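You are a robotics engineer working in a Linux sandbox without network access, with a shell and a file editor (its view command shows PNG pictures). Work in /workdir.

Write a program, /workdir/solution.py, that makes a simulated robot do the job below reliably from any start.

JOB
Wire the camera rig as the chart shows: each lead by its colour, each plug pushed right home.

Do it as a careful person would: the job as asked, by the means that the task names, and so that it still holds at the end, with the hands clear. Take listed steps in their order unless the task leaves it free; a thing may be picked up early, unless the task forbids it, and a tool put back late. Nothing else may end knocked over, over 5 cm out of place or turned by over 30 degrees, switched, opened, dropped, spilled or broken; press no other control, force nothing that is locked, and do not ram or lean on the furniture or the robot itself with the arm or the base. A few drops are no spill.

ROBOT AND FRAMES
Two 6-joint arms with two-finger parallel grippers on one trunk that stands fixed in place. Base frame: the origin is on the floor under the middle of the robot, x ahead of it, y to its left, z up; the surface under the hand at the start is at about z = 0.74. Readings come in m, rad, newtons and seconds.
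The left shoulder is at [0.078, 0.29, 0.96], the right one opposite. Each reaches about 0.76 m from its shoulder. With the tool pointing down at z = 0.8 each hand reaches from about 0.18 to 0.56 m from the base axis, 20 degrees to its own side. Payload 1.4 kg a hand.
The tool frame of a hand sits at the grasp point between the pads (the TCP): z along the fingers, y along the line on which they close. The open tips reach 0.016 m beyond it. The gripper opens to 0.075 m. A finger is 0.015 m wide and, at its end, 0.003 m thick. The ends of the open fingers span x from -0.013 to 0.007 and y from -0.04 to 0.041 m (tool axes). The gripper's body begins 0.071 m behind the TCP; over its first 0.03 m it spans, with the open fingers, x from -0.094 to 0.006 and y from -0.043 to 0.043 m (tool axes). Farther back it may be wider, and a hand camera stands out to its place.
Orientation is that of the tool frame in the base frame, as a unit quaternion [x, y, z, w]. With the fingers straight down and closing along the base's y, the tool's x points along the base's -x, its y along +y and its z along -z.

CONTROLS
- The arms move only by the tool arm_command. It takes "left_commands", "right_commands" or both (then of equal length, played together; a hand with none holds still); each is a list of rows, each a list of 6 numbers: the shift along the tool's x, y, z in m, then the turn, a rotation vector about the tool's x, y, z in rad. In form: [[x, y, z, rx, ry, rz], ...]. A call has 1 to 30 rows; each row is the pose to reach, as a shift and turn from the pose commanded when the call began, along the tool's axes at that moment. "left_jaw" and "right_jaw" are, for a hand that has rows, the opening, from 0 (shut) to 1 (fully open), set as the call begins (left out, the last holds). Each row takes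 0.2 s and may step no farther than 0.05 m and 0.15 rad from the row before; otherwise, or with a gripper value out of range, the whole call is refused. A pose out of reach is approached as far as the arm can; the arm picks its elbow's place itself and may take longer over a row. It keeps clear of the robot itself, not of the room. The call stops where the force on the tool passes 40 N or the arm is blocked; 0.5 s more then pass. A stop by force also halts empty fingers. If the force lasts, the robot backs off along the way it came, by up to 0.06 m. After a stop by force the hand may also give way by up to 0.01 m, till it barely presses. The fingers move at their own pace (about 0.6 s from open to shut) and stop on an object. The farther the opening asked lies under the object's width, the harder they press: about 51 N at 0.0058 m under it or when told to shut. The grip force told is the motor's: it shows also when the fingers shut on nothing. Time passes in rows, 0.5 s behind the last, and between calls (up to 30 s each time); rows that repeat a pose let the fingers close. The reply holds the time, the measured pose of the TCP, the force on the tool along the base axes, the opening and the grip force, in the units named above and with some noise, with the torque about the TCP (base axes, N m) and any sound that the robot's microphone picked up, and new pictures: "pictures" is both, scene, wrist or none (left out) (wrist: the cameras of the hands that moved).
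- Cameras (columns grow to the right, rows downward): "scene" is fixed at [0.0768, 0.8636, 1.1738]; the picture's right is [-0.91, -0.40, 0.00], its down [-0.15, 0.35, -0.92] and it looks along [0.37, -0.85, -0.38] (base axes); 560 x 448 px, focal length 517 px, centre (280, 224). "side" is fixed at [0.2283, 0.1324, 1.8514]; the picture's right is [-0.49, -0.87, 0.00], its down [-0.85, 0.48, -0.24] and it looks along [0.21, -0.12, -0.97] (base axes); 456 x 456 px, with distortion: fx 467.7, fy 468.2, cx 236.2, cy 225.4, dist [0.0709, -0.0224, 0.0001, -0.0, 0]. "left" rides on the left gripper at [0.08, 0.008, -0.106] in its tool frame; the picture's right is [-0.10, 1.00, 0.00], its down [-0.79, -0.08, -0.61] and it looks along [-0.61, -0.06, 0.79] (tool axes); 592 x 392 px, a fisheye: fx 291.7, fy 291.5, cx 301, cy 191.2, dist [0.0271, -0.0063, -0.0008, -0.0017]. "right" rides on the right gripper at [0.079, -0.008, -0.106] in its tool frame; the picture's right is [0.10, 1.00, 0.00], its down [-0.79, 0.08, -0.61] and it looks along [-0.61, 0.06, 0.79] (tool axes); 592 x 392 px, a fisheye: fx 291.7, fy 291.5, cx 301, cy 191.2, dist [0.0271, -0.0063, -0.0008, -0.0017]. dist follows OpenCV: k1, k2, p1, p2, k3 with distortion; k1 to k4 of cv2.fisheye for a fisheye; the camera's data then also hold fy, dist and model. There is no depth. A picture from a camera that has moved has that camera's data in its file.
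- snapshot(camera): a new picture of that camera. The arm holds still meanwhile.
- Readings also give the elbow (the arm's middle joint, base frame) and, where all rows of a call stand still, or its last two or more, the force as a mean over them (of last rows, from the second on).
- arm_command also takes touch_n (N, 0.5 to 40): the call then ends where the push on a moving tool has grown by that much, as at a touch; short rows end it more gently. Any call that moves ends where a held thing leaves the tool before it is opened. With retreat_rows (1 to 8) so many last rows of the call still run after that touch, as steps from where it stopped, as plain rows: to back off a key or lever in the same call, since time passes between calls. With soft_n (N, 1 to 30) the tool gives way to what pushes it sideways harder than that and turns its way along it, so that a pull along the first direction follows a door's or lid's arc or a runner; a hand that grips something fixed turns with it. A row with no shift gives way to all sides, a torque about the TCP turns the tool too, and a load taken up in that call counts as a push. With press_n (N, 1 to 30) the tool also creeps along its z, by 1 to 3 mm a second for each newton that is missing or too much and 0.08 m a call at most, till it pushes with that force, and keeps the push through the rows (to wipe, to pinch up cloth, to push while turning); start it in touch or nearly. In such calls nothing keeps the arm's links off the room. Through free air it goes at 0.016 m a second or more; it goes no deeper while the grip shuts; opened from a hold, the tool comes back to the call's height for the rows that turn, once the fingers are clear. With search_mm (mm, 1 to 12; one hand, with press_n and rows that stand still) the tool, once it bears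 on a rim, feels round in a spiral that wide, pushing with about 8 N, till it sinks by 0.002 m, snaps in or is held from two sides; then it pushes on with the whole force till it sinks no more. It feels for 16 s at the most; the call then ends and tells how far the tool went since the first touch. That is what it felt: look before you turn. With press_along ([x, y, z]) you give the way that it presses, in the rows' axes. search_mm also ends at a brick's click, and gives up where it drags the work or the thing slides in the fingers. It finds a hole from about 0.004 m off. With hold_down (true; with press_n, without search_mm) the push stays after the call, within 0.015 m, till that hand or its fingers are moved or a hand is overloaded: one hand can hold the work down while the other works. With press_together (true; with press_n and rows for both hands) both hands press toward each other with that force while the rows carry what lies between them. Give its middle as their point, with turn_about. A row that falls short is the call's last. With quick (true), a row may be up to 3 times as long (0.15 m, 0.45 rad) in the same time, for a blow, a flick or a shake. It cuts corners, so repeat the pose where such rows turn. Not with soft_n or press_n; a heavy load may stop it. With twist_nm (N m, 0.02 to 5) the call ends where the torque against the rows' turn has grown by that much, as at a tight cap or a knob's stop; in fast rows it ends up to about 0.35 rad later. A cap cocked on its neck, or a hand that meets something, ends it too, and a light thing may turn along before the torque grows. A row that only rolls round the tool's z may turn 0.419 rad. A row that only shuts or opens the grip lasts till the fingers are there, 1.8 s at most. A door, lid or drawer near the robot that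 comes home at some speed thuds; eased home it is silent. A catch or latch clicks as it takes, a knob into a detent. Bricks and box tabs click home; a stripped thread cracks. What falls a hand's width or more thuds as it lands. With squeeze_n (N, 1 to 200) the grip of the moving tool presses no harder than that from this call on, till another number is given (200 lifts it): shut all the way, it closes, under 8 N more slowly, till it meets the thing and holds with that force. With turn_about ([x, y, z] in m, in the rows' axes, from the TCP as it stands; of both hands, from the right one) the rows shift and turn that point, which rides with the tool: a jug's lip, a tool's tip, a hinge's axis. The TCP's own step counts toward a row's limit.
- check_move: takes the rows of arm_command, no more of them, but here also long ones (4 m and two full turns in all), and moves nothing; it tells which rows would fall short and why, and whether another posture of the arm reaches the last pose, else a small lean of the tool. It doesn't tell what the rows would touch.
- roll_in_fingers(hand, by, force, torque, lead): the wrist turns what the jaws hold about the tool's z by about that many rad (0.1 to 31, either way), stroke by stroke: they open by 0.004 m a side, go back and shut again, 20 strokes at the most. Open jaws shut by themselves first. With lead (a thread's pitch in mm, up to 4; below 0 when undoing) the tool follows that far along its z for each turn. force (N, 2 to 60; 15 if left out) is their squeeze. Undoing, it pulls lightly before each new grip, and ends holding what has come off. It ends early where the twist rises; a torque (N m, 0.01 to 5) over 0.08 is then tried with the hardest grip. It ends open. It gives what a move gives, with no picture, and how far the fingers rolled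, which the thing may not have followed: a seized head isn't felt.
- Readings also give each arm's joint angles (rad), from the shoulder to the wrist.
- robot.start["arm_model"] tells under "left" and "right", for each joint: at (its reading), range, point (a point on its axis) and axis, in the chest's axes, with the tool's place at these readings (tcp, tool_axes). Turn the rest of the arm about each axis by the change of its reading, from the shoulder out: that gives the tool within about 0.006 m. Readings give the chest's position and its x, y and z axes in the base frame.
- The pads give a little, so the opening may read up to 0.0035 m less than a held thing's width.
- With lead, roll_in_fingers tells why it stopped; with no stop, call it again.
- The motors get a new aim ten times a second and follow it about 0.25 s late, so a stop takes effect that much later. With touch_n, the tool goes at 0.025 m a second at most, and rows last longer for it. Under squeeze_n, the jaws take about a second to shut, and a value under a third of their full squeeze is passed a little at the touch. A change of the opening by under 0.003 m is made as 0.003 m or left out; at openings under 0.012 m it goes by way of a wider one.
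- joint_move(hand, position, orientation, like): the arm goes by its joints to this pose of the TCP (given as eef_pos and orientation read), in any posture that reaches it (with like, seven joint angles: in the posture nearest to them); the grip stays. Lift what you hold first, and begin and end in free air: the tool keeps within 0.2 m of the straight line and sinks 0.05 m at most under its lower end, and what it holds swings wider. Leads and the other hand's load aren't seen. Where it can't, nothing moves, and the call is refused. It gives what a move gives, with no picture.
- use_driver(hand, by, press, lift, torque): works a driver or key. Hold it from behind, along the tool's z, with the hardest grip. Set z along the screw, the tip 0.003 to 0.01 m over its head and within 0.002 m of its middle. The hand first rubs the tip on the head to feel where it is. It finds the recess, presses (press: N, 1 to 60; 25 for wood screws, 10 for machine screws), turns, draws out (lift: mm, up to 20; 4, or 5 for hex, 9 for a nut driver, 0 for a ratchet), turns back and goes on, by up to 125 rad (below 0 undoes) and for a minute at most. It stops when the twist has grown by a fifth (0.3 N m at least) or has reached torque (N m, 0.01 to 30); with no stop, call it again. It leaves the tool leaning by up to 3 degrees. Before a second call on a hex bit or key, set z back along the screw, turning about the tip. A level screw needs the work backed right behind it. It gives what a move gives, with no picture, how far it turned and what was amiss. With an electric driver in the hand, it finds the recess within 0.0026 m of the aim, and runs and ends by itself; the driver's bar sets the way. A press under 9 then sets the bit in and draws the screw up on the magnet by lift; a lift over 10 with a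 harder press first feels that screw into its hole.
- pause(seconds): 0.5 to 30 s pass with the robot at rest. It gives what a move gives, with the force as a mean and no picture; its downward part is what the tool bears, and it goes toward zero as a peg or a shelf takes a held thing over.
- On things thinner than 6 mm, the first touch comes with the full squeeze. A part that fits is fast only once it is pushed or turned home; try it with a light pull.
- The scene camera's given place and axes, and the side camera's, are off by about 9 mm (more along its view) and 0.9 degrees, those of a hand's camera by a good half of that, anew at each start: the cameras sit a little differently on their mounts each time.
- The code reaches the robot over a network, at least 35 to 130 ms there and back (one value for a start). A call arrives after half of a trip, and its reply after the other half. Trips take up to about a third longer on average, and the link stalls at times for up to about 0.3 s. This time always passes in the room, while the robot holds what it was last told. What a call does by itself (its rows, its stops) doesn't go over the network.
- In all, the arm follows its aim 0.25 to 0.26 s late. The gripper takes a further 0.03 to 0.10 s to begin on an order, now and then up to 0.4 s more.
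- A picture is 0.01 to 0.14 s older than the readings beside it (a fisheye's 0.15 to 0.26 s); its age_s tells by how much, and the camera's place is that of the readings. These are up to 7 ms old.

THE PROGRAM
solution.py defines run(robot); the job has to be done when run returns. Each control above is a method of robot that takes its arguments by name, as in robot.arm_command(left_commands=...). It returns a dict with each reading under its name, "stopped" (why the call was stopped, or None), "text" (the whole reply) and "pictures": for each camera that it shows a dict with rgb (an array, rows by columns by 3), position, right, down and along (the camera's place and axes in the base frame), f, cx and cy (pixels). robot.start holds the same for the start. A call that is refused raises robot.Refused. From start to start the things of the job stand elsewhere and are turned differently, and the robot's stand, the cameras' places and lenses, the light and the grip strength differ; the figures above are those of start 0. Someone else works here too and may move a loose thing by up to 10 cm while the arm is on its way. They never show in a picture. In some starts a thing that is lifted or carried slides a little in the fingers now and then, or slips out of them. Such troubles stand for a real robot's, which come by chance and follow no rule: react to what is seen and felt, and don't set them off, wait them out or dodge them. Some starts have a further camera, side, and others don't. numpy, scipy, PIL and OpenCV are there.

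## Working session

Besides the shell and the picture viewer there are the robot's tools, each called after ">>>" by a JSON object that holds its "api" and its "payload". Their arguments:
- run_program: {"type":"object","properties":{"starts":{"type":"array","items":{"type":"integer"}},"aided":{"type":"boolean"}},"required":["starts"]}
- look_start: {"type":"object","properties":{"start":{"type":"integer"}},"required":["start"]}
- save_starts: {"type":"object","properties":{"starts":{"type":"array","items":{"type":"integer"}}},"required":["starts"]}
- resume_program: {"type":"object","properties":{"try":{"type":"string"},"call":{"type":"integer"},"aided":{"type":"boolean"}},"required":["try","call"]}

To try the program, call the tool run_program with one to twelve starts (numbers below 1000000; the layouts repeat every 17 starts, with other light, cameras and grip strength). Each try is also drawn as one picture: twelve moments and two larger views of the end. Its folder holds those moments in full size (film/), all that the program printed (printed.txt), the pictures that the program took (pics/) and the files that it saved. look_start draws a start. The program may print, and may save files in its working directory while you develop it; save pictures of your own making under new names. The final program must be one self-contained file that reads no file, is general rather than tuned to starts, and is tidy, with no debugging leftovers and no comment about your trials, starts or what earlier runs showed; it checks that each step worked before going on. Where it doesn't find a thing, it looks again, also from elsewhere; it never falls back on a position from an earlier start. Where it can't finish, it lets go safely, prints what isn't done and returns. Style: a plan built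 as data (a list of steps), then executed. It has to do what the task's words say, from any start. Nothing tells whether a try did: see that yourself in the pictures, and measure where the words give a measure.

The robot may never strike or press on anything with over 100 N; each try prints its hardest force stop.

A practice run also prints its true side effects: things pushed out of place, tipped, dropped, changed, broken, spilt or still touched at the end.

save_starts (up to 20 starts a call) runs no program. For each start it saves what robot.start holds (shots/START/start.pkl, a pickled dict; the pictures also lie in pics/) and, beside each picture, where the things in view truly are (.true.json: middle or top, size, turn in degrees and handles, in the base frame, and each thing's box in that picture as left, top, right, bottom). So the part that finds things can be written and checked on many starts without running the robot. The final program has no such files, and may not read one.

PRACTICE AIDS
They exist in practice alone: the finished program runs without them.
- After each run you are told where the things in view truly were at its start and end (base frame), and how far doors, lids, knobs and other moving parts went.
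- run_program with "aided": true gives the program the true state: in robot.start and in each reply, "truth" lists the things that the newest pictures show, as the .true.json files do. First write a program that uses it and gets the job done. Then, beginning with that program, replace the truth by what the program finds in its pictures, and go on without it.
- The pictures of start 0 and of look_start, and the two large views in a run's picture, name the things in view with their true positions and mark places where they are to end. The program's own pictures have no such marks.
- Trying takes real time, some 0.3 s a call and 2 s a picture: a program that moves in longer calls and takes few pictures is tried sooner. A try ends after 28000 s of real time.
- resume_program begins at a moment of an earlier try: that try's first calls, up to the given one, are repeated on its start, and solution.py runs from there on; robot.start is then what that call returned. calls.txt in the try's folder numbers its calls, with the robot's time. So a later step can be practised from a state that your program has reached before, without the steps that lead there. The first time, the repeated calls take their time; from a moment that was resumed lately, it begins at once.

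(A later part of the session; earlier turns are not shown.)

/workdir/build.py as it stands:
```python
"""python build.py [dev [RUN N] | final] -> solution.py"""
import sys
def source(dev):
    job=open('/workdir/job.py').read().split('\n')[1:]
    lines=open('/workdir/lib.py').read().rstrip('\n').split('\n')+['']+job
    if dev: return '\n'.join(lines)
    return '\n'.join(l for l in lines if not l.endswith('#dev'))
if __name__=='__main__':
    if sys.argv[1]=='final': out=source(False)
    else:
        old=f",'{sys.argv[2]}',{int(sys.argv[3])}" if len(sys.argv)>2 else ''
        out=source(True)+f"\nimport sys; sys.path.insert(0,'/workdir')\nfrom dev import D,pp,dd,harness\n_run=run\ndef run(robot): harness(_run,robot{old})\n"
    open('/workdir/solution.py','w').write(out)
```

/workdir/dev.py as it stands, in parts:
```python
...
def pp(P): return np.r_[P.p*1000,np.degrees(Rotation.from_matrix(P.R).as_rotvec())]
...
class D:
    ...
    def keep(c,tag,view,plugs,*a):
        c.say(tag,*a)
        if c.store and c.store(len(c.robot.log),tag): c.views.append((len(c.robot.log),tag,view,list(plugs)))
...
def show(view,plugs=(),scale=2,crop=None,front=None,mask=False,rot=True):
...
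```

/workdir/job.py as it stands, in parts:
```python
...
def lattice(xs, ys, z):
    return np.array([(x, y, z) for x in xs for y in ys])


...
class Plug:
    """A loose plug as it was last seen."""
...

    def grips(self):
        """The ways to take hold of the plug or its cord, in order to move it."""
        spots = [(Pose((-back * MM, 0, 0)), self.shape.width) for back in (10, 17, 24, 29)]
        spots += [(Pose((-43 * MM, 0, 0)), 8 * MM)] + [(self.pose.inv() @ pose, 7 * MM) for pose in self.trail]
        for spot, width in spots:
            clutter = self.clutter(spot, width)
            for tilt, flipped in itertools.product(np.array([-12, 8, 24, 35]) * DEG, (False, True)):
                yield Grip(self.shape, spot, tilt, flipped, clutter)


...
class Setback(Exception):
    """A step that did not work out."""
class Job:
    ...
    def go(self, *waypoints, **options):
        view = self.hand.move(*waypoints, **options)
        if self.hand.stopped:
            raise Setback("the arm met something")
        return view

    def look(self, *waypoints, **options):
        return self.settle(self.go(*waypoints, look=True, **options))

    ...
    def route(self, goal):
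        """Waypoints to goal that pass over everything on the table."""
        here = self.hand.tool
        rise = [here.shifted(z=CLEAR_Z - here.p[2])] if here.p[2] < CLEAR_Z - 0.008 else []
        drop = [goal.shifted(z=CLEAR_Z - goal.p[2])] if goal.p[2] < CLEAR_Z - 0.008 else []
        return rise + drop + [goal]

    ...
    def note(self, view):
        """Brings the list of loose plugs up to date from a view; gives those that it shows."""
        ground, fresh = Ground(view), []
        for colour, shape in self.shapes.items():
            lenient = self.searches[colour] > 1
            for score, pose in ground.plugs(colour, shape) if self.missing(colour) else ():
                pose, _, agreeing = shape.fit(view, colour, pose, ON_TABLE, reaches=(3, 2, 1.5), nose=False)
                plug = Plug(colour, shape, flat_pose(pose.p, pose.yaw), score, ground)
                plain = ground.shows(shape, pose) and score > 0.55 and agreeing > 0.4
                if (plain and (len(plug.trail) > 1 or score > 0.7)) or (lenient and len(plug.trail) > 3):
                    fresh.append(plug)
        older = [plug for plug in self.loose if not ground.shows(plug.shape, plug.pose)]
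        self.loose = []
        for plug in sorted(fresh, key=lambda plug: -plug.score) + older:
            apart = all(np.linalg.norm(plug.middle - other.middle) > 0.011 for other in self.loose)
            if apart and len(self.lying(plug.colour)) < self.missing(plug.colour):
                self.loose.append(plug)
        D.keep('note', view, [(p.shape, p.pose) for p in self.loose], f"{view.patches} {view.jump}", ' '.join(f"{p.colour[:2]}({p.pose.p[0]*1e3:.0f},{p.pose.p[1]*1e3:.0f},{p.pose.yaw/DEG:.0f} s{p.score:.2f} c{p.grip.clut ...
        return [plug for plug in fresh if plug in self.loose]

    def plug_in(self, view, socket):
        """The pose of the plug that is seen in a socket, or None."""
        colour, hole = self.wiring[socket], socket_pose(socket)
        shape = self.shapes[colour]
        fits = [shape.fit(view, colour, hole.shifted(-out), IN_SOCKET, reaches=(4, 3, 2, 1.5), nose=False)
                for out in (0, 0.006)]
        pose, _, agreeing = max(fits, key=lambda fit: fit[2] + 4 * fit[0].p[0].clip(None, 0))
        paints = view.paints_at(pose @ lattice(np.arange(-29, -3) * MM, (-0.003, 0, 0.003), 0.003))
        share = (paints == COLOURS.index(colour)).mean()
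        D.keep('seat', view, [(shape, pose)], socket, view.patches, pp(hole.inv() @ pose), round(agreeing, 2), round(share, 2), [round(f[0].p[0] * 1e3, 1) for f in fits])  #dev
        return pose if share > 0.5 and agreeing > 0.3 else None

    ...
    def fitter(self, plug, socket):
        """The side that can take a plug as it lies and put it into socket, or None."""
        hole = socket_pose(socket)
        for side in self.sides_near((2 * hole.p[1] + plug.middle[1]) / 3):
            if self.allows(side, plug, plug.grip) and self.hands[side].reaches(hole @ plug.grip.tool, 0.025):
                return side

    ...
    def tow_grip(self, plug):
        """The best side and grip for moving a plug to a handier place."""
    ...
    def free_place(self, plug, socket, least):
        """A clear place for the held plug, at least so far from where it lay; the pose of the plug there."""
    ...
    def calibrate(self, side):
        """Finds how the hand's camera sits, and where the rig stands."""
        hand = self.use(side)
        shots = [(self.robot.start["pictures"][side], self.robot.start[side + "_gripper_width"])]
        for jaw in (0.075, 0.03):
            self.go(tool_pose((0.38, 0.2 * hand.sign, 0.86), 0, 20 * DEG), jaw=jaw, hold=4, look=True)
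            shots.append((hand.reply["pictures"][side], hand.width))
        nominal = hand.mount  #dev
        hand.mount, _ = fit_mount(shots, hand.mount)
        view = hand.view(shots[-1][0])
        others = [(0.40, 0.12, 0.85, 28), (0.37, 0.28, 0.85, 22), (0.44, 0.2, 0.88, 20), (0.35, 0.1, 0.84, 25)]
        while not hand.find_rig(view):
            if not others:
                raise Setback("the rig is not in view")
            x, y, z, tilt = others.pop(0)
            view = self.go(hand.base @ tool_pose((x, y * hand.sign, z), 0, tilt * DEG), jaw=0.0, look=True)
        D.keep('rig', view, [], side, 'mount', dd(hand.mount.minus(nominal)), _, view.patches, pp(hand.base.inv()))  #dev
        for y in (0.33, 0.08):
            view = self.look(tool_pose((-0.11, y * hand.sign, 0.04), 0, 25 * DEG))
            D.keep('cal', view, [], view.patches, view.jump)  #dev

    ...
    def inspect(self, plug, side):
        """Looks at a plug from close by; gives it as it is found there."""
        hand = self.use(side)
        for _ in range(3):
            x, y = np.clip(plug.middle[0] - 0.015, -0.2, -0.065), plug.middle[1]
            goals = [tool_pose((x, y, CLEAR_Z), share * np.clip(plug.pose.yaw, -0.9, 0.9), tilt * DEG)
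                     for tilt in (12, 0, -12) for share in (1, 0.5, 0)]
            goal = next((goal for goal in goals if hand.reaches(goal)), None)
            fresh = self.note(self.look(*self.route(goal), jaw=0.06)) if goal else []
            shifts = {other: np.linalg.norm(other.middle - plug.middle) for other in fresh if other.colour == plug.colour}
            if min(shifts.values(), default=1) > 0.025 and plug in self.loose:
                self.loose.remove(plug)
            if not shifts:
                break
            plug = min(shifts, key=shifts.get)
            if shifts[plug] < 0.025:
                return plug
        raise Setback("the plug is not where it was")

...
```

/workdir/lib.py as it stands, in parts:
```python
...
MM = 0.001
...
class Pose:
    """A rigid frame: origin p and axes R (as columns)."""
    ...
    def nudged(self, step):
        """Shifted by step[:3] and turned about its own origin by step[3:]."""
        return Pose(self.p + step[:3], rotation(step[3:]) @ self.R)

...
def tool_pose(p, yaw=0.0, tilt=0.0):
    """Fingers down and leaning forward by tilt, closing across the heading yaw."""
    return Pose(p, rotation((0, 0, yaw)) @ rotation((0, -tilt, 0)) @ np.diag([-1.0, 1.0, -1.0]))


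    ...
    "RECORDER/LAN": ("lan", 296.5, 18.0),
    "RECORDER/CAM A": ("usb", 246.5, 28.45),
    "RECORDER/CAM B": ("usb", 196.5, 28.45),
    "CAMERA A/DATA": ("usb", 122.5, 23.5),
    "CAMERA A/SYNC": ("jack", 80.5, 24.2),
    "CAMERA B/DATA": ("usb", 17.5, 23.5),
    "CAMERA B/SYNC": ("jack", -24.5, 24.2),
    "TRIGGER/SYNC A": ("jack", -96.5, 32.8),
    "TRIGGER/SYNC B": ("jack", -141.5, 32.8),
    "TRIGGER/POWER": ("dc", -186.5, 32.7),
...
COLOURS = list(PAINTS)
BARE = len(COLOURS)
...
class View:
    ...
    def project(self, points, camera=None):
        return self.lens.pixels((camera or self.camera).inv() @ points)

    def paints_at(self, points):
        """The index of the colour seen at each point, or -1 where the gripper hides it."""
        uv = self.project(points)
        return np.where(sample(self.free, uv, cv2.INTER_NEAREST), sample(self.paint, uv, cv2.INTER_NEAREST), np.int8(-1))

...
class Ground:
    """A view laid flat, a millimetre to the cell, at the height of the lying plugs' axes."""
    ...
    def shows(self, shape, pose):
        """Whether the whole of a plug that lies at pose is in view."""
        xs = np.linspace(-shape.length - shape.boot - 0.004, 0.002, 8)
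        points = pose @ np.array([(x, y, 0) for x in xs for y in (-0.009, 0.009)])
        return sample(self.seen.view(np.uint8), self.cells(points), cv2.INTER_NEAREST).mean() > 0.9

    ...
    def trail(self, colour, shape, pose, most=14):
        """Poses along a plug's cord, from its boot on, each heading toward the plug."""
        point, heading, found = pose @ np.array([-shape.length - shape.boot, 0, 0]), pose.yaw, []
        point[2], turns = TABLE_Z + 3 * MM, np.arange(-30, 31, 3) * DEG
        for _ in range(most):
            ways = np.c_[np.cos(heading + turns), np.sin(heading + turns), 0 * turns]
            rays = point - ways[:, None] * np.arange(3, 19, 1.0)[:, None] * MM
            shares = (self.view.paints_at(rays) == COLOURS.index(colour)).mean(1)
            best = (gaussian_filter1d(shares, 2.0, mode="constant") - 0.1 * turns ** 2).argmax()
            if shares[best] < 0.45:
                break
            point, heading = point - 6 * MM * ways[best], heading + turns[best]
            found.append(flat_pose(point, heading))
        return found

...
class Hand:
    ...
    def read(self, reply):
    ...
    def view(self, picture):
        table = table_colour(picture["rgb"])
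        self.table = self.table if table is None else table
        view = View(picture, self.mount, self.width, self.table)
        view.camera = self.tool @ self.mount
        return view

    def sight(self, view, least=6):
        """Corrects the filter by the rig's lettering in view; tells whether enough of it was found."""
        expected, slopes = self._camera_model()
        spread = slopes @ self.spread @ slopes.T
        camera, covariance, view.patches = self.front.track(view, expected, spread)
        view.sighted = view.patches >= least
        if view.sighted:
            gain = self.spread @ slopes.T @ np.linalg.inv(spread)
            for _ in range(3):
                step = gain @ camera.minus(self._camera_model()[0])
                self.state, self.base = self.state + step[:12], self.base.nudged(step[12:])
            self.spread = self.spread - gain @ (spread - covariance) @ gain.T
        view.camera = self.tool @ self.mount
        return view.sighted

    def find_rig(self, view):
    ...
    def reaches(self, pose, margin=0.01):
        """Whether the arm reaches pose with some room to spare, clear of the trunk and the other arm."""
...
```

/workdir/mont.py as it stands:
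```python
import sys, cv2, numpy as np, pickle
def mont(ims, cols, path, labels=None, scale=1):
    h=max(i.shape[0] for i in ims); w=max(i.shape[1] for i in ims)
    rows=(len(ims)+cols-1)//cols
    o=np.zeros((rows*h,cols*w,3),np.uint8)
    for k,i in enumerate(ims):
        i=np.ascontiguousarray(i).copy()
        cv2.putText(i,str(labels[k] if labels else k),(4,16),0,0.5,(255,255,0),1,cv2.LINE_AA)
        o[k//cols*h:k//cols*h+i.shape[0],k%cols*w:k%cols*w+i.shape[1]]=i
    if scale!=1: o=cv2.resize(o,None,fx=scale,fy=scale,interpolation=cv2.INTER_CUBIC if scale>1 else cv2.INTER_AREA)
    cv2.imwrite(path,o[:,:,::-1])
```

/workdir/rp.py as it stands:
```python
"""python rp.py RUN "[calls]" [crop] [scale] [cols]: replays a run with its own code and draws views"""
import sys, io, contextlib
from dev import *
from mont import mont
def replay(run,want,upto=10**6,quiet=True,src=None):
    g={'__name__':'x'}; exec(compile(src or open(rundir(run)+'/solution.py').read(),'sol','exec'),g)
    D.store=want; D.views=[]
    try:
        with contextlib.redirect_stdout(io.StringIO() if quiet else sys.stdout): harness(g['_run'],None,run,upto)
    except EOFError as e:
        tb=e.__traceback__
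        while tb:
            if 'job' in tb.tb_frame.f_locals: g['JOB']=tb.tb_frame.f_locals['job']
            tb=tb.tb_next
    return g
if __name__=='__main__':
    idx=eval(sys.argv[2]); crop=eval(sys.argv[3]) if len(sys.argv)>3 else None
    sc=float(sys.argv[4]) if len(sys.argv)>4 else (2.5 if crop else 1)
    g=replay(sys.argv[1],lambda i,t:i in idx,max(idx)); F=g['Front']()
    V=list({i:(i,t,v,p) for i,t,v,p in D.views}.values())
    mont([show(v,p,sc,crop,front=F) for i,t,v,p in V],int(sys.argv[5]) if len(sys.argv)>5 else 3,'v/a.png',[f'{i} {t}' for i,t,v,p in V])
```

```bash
        """Looks at some neighbouring sockets from above, and again at any whose plug does not seem home."""
        ys = {socket: socket_pose(socket).p[1] for socket in sockets}
        found = {}
        for shift in (None, -0.03, 0.04):
            doubtful = [socket for socket in sockets if not found.get(socket) or found[socket].p[0] < -0.003]
            doubtful = [socket for socket in doubtful if shift is None or socket in self.seated or found[socket]]
            if not doubtful:
                break
            y = np.mean([ys[socket] for socket in doubtful]) + (shift or 0)
            self.use(self.sides_near(np.mean(list(ys.values())))[0])
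            view = self.look(*self.route(tool_pose((-0.015, y, 0.078), 0, 20 * DEG)), jaw=0.0)
            for socket in doubtful:
                found[socket] = self.plug_in(view, socket) or found.get(socket)
        self.seated = (self.seated - set(sockets)) | {socket for socket in sockets if found[socket]}
        return [step for socket in sockets if found[socket] and found[socket].p[0] < -0.003
                for step in (("press_home", socket, found[socket]), ("release",))]

    def press_home(self, socket, pose):
        """Takes hold of a plug that stands out of its socket and pushes it in."""
        D.say('===== press home', socket, pp(pose))  #dev
        hand, colour = self.use(self.sides_near(pose.p[1])[0]), self.wiring[socket]
        grip, self.checked = Grip(self.shapes[colour]), False
        goal = flat_pose(pose.p) @ grip.tool
        self.look(*self.route(goal.shifted(z=0.02)), jaw=grip.jaw)
        view = self.look(goal, slow=1)
        hand.send([hand.aim] * 6, jaw=0.0)
        plug = Plug(colour, self.shapes[colour], pose, 1.0, Ground(view))
        plug.held, plug.taken, plug.socket, hand.load = hand.tool.inv() @ flat_pose(pose.p), grip, socket, plug
        any(self.push(socket, forces) for forces in (FEEL, *PUSHES[:2]))

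    def recover(self):
        """Lets go of whatever is held, on the table, and lifts the hand."""
        hand = self.hand
        if hand and hand.load:
            self.ease()
            self.put_down(0.0)
            self.release()
        elif hand:
            hand.send([hand.motors - hand.sag] * 3, jaw=min(hand.width + 0.01, 0.075))
            hand.move(hand.tool.shifted(z=max(0, CLEAR_Z - hand.tool.p[2])), hold=0)


def run(robot):
    job = Job(robot)
    plan = [("park", "left"),
            ("calibrate", "right"), ("survey", "right"),
            ("calibrate", "left"), ("survey", "left"),
            ("wire",)]
    while plan:
        action, *arguments = plan.pop(0)
        try:
            plan[:0] = getattr(job, action)(*arguments) or []
        except (Setback, robot.Refused) as setback:
            print(f"{action}: {setback}")
            job.recover()
            plan = [] if action == "calibrate" else plan if action == "survey" else [("wire",)]
    for side in sorted(job.hands, key=lambda side: job.hands[side] is not job.hand):
        job.park(side)
    undone = [socket for socket in job.wiring if socket not in job.seated]
    print("Not plugged in: " + ", ".join(undone) if undone else "All plugs are in.")
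E
python - <<'E'
s=open('/workdir/dev.py').read()
s=s.replace("def load(n): return pickle.load(open(rundir(n)+'/log.pkl','rb'))",'''def load(n):
    f=open(rundir(n)+'/log.pkl','rb'); first=pickle.load(f)
    if isinstance(first,tuple): return first
    log=[]
    try:
        while True: log.append(pickle.load(f))
    except (EOFError,pickle.UnpicklingError): return first,log''')
s=s.replace("def rundir(n): return glob.glob(f'/workdir/runs/{int(n):03d}_*')[0]","""def rundir(n):
    a,_,b=str(n).partition('.')
    return glob.glob(f'/workdir/runs/{int(a):03d}_'+(f'start{b}' if b else '*'))[0]""")
old=s[s.index("class Rec:"):s.index("class D:")]
s=s.replace(old,'''class Rec:
    """Records calls; replays the first n calls of an earlier run before it goes live."""
    def __init__(s,robot,run=None,n=0):
        s.r=robot; s.log=[]; s.old=[]; s.t=0
        s.Refused=robot.Refused if robot else RuntimeError
        if run is None: s.start=robot.start
        else:
            st,log=load(run); s.start=unpack(st); s.old=log[:n]
        s.f=open('log.pkl','wb') if robot else None
        s.put(pack(s.start))
    def put(s,x):
        if s.f: pickle.dump(x,s.f); s.f.flush()
    def __getattr__(s,n):
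        def g(**k):
            i=len(s.log)
            if i<len(s.old):
                m,k0,r=s.old[i]; assert m==n,(i,m,n); s.put(s.old[i]); s.old[i]=None; r=unpack(r)
            else:
                if s.r is None: raise EOFError
                r=getattr(s.r,n)(**k); s.put((n,k,pack(r)))
            s.log.append(n)
            s.t=r.get('t',s.t); s.last=r
            if r.get('stopped') or r.get('heard') or 'short' in r['text']: print(f'   [{len(s.log)}] !!',n,[l for l in notes(r) if 'so far' not in l])
            return r
        return g
    def save(s): pass
''')
open('/workdir/dev.py','w').write(s)
s=open('/workdir/build.py').read()
s=s.replace('''f",{int(sys.argv[2])},{int(sys.argv[3])}"''','''f",'{sys.argv[2]}',{int(sys.argv[3])}"''')
open('/workdir/build.py','w').write(s)
E
python build.py dev && python -m pyflakes solution.py 2>&1 | head; python -c "import solution"
```

```text
python3.13: No module named pyflakes
```

```bash
cd /workdir && python - <<'E'
s=open('lib.py').read()
s=s.replace('''            self.state, self.base = self.state + step[:12], self.base.nudged(step[12:])
        return self.sight(view)
''','''            self.state, self.base = self.state + step[:12], self.base.nudged(step[12:])
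        if not self.sight(view):
            self.state, self.base = np.zeros(12), Pose()
        return view.sighted
''')
open('lib.py','w').write(s)
s=open('job.py').read()
s=s.replace("view = self.go(hand.base @ tool_pose((x, y * hand.sign, z)","view = self.go(tool_pose((x, y * hand.sign, z)")
open('job.py','w').write(s)
E
cat > t3.py <<'E'
from rp import *
import time, types, build
g=replay(17,lambda i,t:t=='note' and i in (19,130,166,212,223,225),225)
old=g['JOB']
n={}; exec(build.source(True),n); n.update(D=D,pp=pp,dd=dd)
class R: start=D.robot.start
job=n['Job'](R)
P=n['Pose']
for s in job.hands:
    job.hands[s].base=P(old.hands[s].base.p,old.hands[s].base.R); job.hands[s].state=old.hands[s].state
ims=[]
seat={19:[],130:['TRIGGER/SYNC B','CAMERA B/SYNC','CAMERA A/SYNC'],166:['RECORDER/CAM A','RECORDER/CAM B'],212:['RECORDER/CAM A','RECORDER/CAM B','CAMERA B/DATA','CAMERA A/SYNC','CAMERA B/SYNC'],223:['RECORDER/CAM A','CAMERA A/DATA','CAMERA B/DATA','CAMERA A/SYNC','CAMERA B/SYNC']}
seat[225]=seat[223]
for i,t,v,p in D.views:
    v.__class__=n['View']; v.camera=P(v.camera.p,v.camera.R); job.seated=set(seat[i]); job.loose=[]
    D.store=False
    t0=time.time(); fr=job.note(v); print(i,'time',time.time()-t0)
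    im=show(v,[(q.shape,q.pose) for q in fr],1.3,rot=False)
    for q in fr:
        for tp in q.trail: cv2.circle(im,tuple((v.project(tp.p)*1.3).round().astype(int)),2,(255,0,255),-1)
        sock=[s for s in n['WIRING'][q.colour] if s not in job.seated][0]
        t0=time.time(); f=job.fitter(q,sock)
        try:
            side,gr=job.tow_grip(q); job.hand=job.hands[side]; q.taken=gr
            pl=job.free_place(q,sock,.03)
            print('  ',q.colour,f,side,pp(gr.spot),round(gr.tilt*57.3),gr.flipped,round(gr.clutter,2),'->',pp(pl),round(time.time()-t0,2))
        except n['Setback'] as e: print(q.colour,e)
    for s in job.seated: job.plug_in(v,s)
    ims.append(np.rot90(im,2))
mont(ims,2,'v/a.png')
E
python t3.py
```

```text
[225] note 29 [-0.1 -1.6 -3.1 -0.8 -0.1  0.3] ye(-40,29,1 s0.86 c0.07 v0.00 t11) ye(-44,-21,-1 s0.85 c0.06 v0.00 t11) pu(-64,-75,-18 s0.81 c0.00 v0.00 t9) pu(-84,-121,-23 s0.68 c0.00 v0.00 t8) bl(-130,-271,-18 s0.77 c0.00 v0.00 t12) bl(-115,-224,-18 s0.75 c0.00 v0.00 t10) or(-51,-324,-9 s0.82 c0.12 v0.00 t14)
19 time 0.8132646083831787
   yellow left left [-24.0   0.0   0.0   0.0   0.0   0.0] 24 False 0.06 -> [-65.0  58.8 -35.3   0.0   0.0   0.0] 0.03
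   yellow left right [-29.0   0.0   0.0   0.0   0.0   0.0] 24 False 0.05 -> [-90.0   4.1 -35.3   0.0   0.0   0.0] 0.03
   purple right right [-24.0   0.0   0.0   0.0   0.0   0.0] 24 False 0.0 -> [-125.0  -75.3  -35.3    0.0    0.0    0.0] 0.03
   purple right right [-24.0   0.0   0.0   0.0   0.0   0.0] 24 False 0.0 -> [-110.0 -139.5  -35.3    0.0    0.0    0.0] 0.03
   black right right [-24.0   0.0   0.0   0.0   0.0   0.0] 24 False 0.0 -> [ -75.0 -250.9  -35.3    0.0    0.0    0.0] 0.02
   black right right [-24.0   0.0   0.0   0.0   0.0   0.0] 24 False 0.0 -> [ -95.0 -188.6  -35.3    0.0    0.0    0.0] 0.03
   orange right right [-29.0   0.0   0.0   0.0   0.0   0.0] 24 False 0.07 -> [ -65.0 -281.4  -35.3    0.0    0.0    0.0] 0.03
[225] note 15 [ 1.3 -3.5 -0.5 -1.4 -0.2  0.2] gr(-127,79,-57 s0.77 c0.00 v0.00 t14) ye(-10,14,23 s0.75 c0.03 v0.00 t12)
130 time 0.41927480697631836
   green left left [-24.0   0.0   0.0   0.0   0.0   0.0] 24 False 0.0 -> [-85.0 122.1 -35.8   0.0   0.0   0.0] 0.03
   yellow None left [-98.7   5.3  -3.5   0.0   0.0 -12.0] 24 False 0.13 -> [-65.0  23.1 -35.3   0.0   0.0   0.0] 0.22
[225] seat CAMERA A/SYNC 15 [ 0.6 -0.0 -0.0 -0.0 -0.3  0.1] 1.0 0.05 [np.float64(0.6), np.float64(-6.0)]
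[225] seat TRIGGER/SYNC B 15 [ 0.6 -0.2 -0.4  0.1 -0.1 -0.6] 0.83 1.0 [np.float64(0.6), np.float64(0.3)]
[225] seat CAMERA B/SYNC 15 [ 0.8  0.1  0.0  0.0 -0.5  0.3] 1.0 0.85 [np.float64(0.8), np.float64(0.6)]
[225] note 17 [-0.7  0.5 -0.7  0.3  0.1 -0.3] re(-71,248,19 s0.81 c0.03 v0.00 t6) ye(-10,14,35 s0.77 c0.20 v0.00 t2)
166 time 0.6321895122528076
   red left left [-24.0   0.0   0.0   0.0   0.0   0.0] 24 False 0.04 -> [-70.0 167.3 -35.8   0.0   0.0   0.0] 0.03
   yellow None left [-24.0   0.0   0.0   0.0   0.0   0.0] 35 False 0.17 -> [-65.0  75.0 -35.3   0.0   0.0   0.0] 0.05
[225] seat RECORDER/CAM B 17 [-2.3  0.3  0.0 -0.0  0.9  0.0] 0.87 0.15 [np.float64(-1.3), np.float64(-2.3)]
[225] seat RECORDER/CAM A 17 [ 1.1  0.5 -0.5  0.4  1.6  0.4] 1.0 1.0 [np.float64(1.1), np.float64(0.8)]
[225] note 9 [-0.1  0.0  0.9 -0.3  0.0  0.2] re(-35,197,-11 s0.89 c0.19 v0.00 t7) ye(-10,14,34 s0.79 c0.12 v0.00 t1)
212 time 0.685075044631958
   red left left [-29.0   0.0   0.0   0.0   0.0   0.0] 24 False 0.07 -> [-65.0 144.5 -35.8   0.0   0.0   0.0] 0.03
yellow there is no way to take hold of the plug
[225] seat RECORDER/CAM B 9 [ 0.1 -0.2 -0.1  0.5 -0.4 -0.0] 0.76 1.0 [np.float64(0.1), np.float64(-0.1)]
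[225] seat RECORDER/CAM A 9 [-2.5 -0.2 -0.1  0.2 -2.1  0.6] 1.0 0.45 [np.float64(-2.5), np.float64(-2.9)]
[225] seat CAMERA B/DATA 9 [ 0.3 -0.3 -0.0  0.6 -0.7 -0.4] 1.0 1.0 [np.float64(0.3), np.float64(0.2)]
[225] seat CAMERA B/SYNC 9 [ 0.0  0.1  0.1  0.0 -1.7 -0.5] 0.68 1.0 [np.float64(0.2), np.float64(0.0)]
[225] seat CAMERA A/SYNC 9 [ 0.4 -0.2 -0.0 -0.0 -0.8 -0.3] 0.94 1.0 [np.float64(0.4), np.float64(0.2)]
[225] note 10 [ 1.0  0.5  0.8 -0.1 -0.4  0.2] ye(-10,14,32 s0.70 c0.15 v0.00 t0)
223 time 0.7199335098266602
yellow there is no way to take hold of the plug
[225] seat RECORDER/CAM A 10 [0.0 0.0 0.0 0.0 0.0 0.0] 0.0 0.0 [np.float64(0.0), np.float64(-6.0)]
[225] seat CAMERA A/DATA 10 [-0.6 -0.1  0.2  0.0  0.8 -0.6] 0.8 0.47 [np.float64(0.2), np.float64(-0.6)]
[225] seat CAMERA B/DATA 10 [ 0.0  0.0 -0.2  0.2 -0.4 -0.9] 1.0 1.0 [np.float64(0.0), np.float64(-0.2)]
[225] seat CAMERA B/SYNC 10 [ 0.5  0.1 -0.1  0.0 -0.5 -0.7] 0.76 1.0 [np.float64(0.5), np.float64(0.2)]
[225] seat CAMERA A/SYNC 10 [ 0.2 -0.0 -0.0  0.0  0.5 -0.4] 0.68 1.0 [np.float64(0.2), np.float64(-0.1)]
[225] note 9 [-0.4 -3.1 -0.9 -0.9 -0.2  0.6] 
225 time 0.08475017547607422
[225] seat RECORDER/CAM A 9 [0.0 0.0 0.0 0.0 0.0 0.0] 0.0 0.0 [np.float64(0.0), np.float64(-6.0)]
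[225] seat CAMERA A/DATA 9 [-0.5  0.2  0.3 -0.2 -0.5  0.4] 1.0 1.0 [np.float64(-0.5), np.float64(-0.6)]
[225] seat CAMERA B/DATA 9 [-0.2  0.1  0.0  0.3  0.2 -0.3] 0.78 1.0 [np.float64(-0.2), np.float64(-0.4)]
[225] seat CAMERA B/SYNC 9 [ 1.5  0.4 -0.2  0.0  0.4  0.2] 0.7 0.62 [np.float64(1.5), np.float64(1.2)]
[225] seat CAMERA A/SYNC 9 [ 0.4 -0.2 -0.0 -0.0 -2.8  1.1] 1.0 1.0 [np.float64(0.4), np.float64(0.2)]
```

View /workdir/v/a.png

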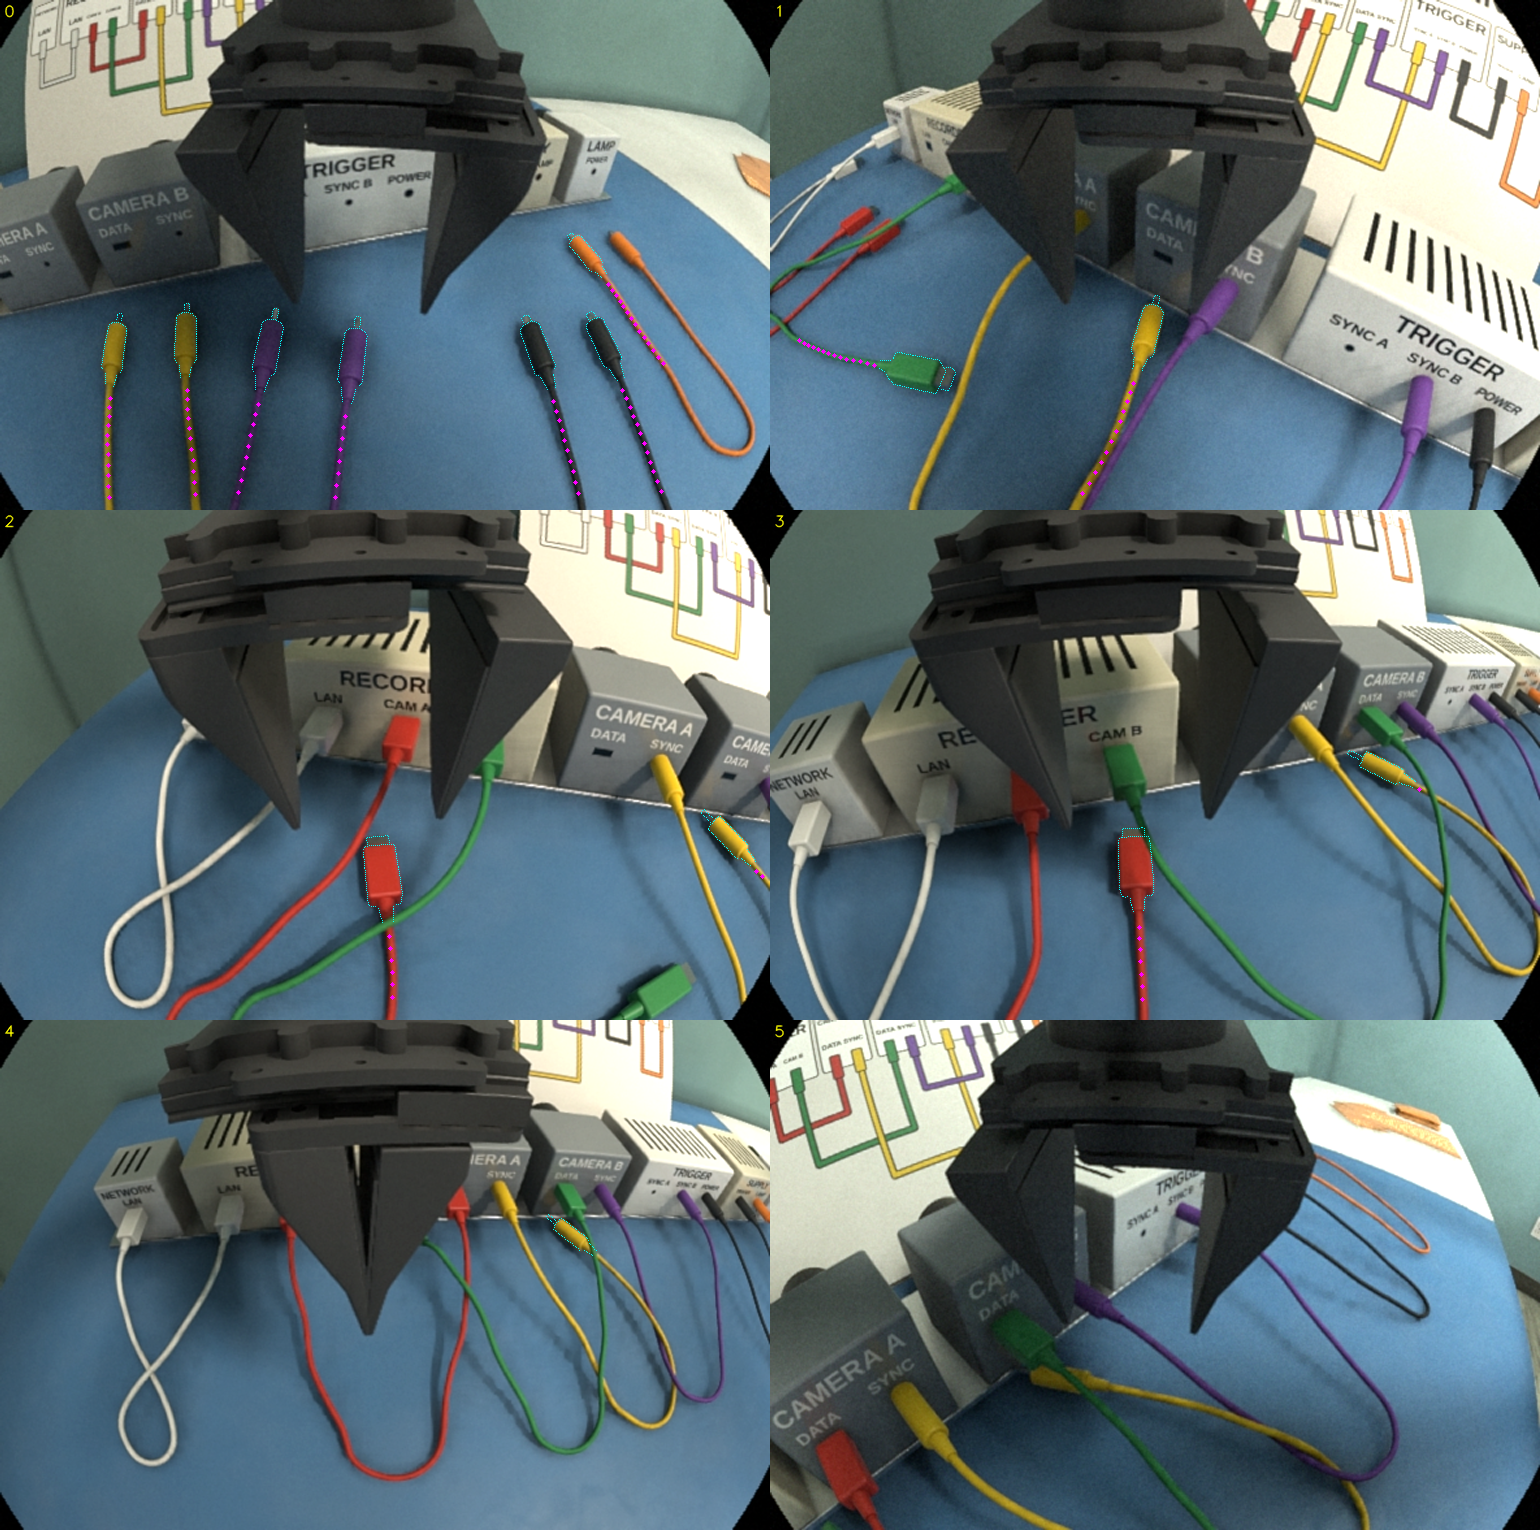

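```bash
cd /workdir && python - <<'E'
s=open('lib.py').read()
s=s.replace('''            rays = point - ways[:, None] * np.arange(3, 19, 1.0)[:, None] * MM
            shares = (self.view.paints_at(rays) == COLOURS.index(colour)).mean(1)
''','''            paints = self.view.paints_at(point - ways[:, None] * np.arange(3, 25, 1.0)[:, None] * MM)
            shares = np.where(paints == COLOURS.index(colour), 1, 0.35 * (paints != BARE)).mean(1)
''').replace("if shares[best] < 0.45:","if shares[best] < 0.5:")
open('lib.py','w').write(s)
s=open('job.py').read()
s=s.replace('''        older = [plug for plug in self.loose if not ground.shows(plug.shape, plug.pose)]
''','''        older = [plug for plug in self.loose if not plug.gone_in(view)]
''')
s=s.replace('''    def grips(self):''','''    def gone_in(self, view):
        """Whether a view shows the bare table where the plug lay."""
        body = self.pose @ lattice(np.arange(-30, -1) * MM, (-0.003, 0, 0.003), 0)
        return (view.paints_at(body) == BARE).mean() > 0.5

    def grips(self):''')
old=s[s.index("            goal = next((goal for goal in goals if hand.reaches(goal)), None)"):s.index('''        raise Setback("the plug is not where it was")''')]
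s=s.replace(old,'''            goal = next((goal for goal in goals if hand.reaches(goal)), tool_pose((-0.1, y, 0.07)))
            view = self.look(*self.route(goal), jaw=0.06)
            shifts = {other: np.linalg.norm(other.middle - plug.middle)
                      for other in self.note(view) if other.colour == plug.colour}
            nearest = min(shifts, key=shifts.get, default=None)
            unseen = plug in self.loose
            if unseen:
                self.loose.remove(plug)
            if nearest and shifts[nearest] < 0.025:
                return nearest
            plug = Plug(plug.colour, plug.shape, plug.pose, 0.0, Ground(view))
            if unseen and len(plug.trail) > 3:
                self.loose.append(plug)
                self.awkward.add(plug.colour)
                return plug
            if not nearest:
                break
            plug = nearest
''')
old=s[s.index("        paints = view.paints_at(pose @ lattice(np.arange(-29, -3)"):s.index("        D.keep('seat'")]
s=s.replace(old,'''        body = view.paints_at(pose @ lattice(np.arange(-29, -3) * MM, (-0.003, 0, 0.003), 0.003))
        boot = view.paints_at(pose @ lattice(np.arange(-48, -40) * MM, (-0.001, 0, 0.001), 0))
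        share = (boot != BARE).mean() if colour == "white" else (body == COLOURS.index(colour)).mean()
''')
s=s.replace("return pose if share > 0.5 and agreeing > 0.3 else None","return pose if share > 0.5 and agreeing > (0.5 if colour == \"white\" else 0.3) else None")
s=s.replace("[round(f[0].p[0] * 1e3, 1) for f in fits]","np.array([f[0].p[0] * 1e3 for f in fits])")
open('job.py','w').write(s)
E
python t3.py | cut -c1-220 | grep -v seat; python build.py dev; (while true; do free -m | sed -n 2p; uptime; sleep 60; done > /tmp/mon.txt 2>&1 &) 
```

```text
[225] note 29 [-0.1 -1.6 -3.1 -0.8 -0.1  0.3] ye(-40,29,1 s0.86 c0.07 v0.00 t11) ye(-44,-21,-1 s0.85 c0.06 v0.00 t11) pu(-64,-75,-18 s0.81 c0.00 v0.00 t9) pu(-84,-121,-23 s0.68 c0.00 v0.00 t8) bl(-130,-271,-18 s0.77 c0.0
19 time 0.9885025024414062
   yellow left left [-24.0   0.0   0.0   0.0   0.0   0.0] 24 False 0.06 -> [-65.0  58.8 -35.3   0.0   0.0   0.0] 0.03
   yellow left right [-29.0   0.0   0.0   0.0   0.0   0.0] 24 False 0.05 -> [-90.0   4.1 -35.3   0.0   0.0   0.0] 0.04
   purple right right [-24.0   0.0   0.0   0.0   0.0   0.0] 24 False 0.0 -> [-125.0  -75.3  -35.3    0.0    0.0    0.0] 0.03
   purple right right [-24.0   0.0   0.0   0.0   0.0   0.0] 24 False 0.0 -> [-110.0 -139.5  -35.3    0.0    0.0    0.0] 0.03
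   black right right [-24.0   0.0   0.0   0.0   0.0   0.0] 24 False 0.0 -> [ -75.0 -250.9  -35.3    0.0    0.0    0.0] 0.04
   black right right [-24.0   0.0   0.0   0.0   0.0   0.0] 24 False 0.0 -> [ -95.0 -188.6  -35.3    0.0    0.0    0.0] 0.04
   orange right right [-29.0   0.0   0.0   0.0   0.0   0.0] 24 False 0.07 -> [ -65.0 -281.4  -35.3    0.0    0.0    0.0] 0.04
[225] note 15 [ 1.3 -3.5 -0.5 -1.4 -0.2  0.2] gr(-127,79,-57 s0.77 c0.00 v0.00 t14) ye(-10,14,23 s0.75 c0.03 v0.00 t12)
130 time 0.49594616889953613
   green left left [-24.0   0.0   0.0   0.0   0.0   0.0] 24 False 0.0 -> [-85.0 122.1 -35.8   0.0   0.0   0.0] 0.04
   yellow None left [-92.8   4.4  -3.5   0.0   0.0  -9.0] 24 False 0.14 -> [-65.0  23.1 -35.3   0.0   0.0   0.0] 0.29
[225] note 17 [-0.7  0.5 -0.7  0.3  0.1 -0.3] re(-71,248,19 s0.81 c0.03 v0.00 t7) ye(-10,14,35 s0.77 c0.20 v0.00 t2)
166 time 0.780280351638794
   red left left [-24.0   0.0   0.0   0.0   0.0   0.0] 24 False 0.04 -> [-70.0 167.3 -35.8   0.0   0.0   0.0] 0.04
   yellow None left [-24.0   0.0   0.0   0.0   0.0   0.0] 35 False 0.17 -> [-65.0  75.0 -35.3   0.0   0.0   0.0] 0.06
[225] note 9 [-0.1  0.0  0.9 -0.3  0.0  0.2] re(-35,197,-11 s0.89 c0.19 v0.00 t7) ye(-10,14,34 s0.79 c0.12 v0.00 t14)
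212 time 0.9091691970825195
   red left left [-29.0   0.0   0.0   0.0   0.0   0.0] 24 False 0.07 -> [-65.0 144.5 -35.8   0.0   0.0   0.0] 0.04
   yellow None left [-80.5   0.0  -3.5   0.0   0.0  -9.0] 24 False 0.26 -> [-125.0   -5.3  -35.3    0.0    0.0   20.5] 0.45
[225] note 10 [ 1.0  0.5  0.8 -0.1 -0.4  0.2] ye(-10,14,32 s0.70 c0.15 v0.00 t14)
223 time 0.9534246921539307
   yellow None left [-68.9  -0.6  -3.5   0.0   0.0  -6.0] 35 False 0.2 -> [-95.0 -64.7 -35.3   0.0   0.0   0.0] 0.4
[225] note 9 [-0.4 -3.1 -0.9 -0.9 -0.2  0.6] 
225 time 0.1035318374633789
```

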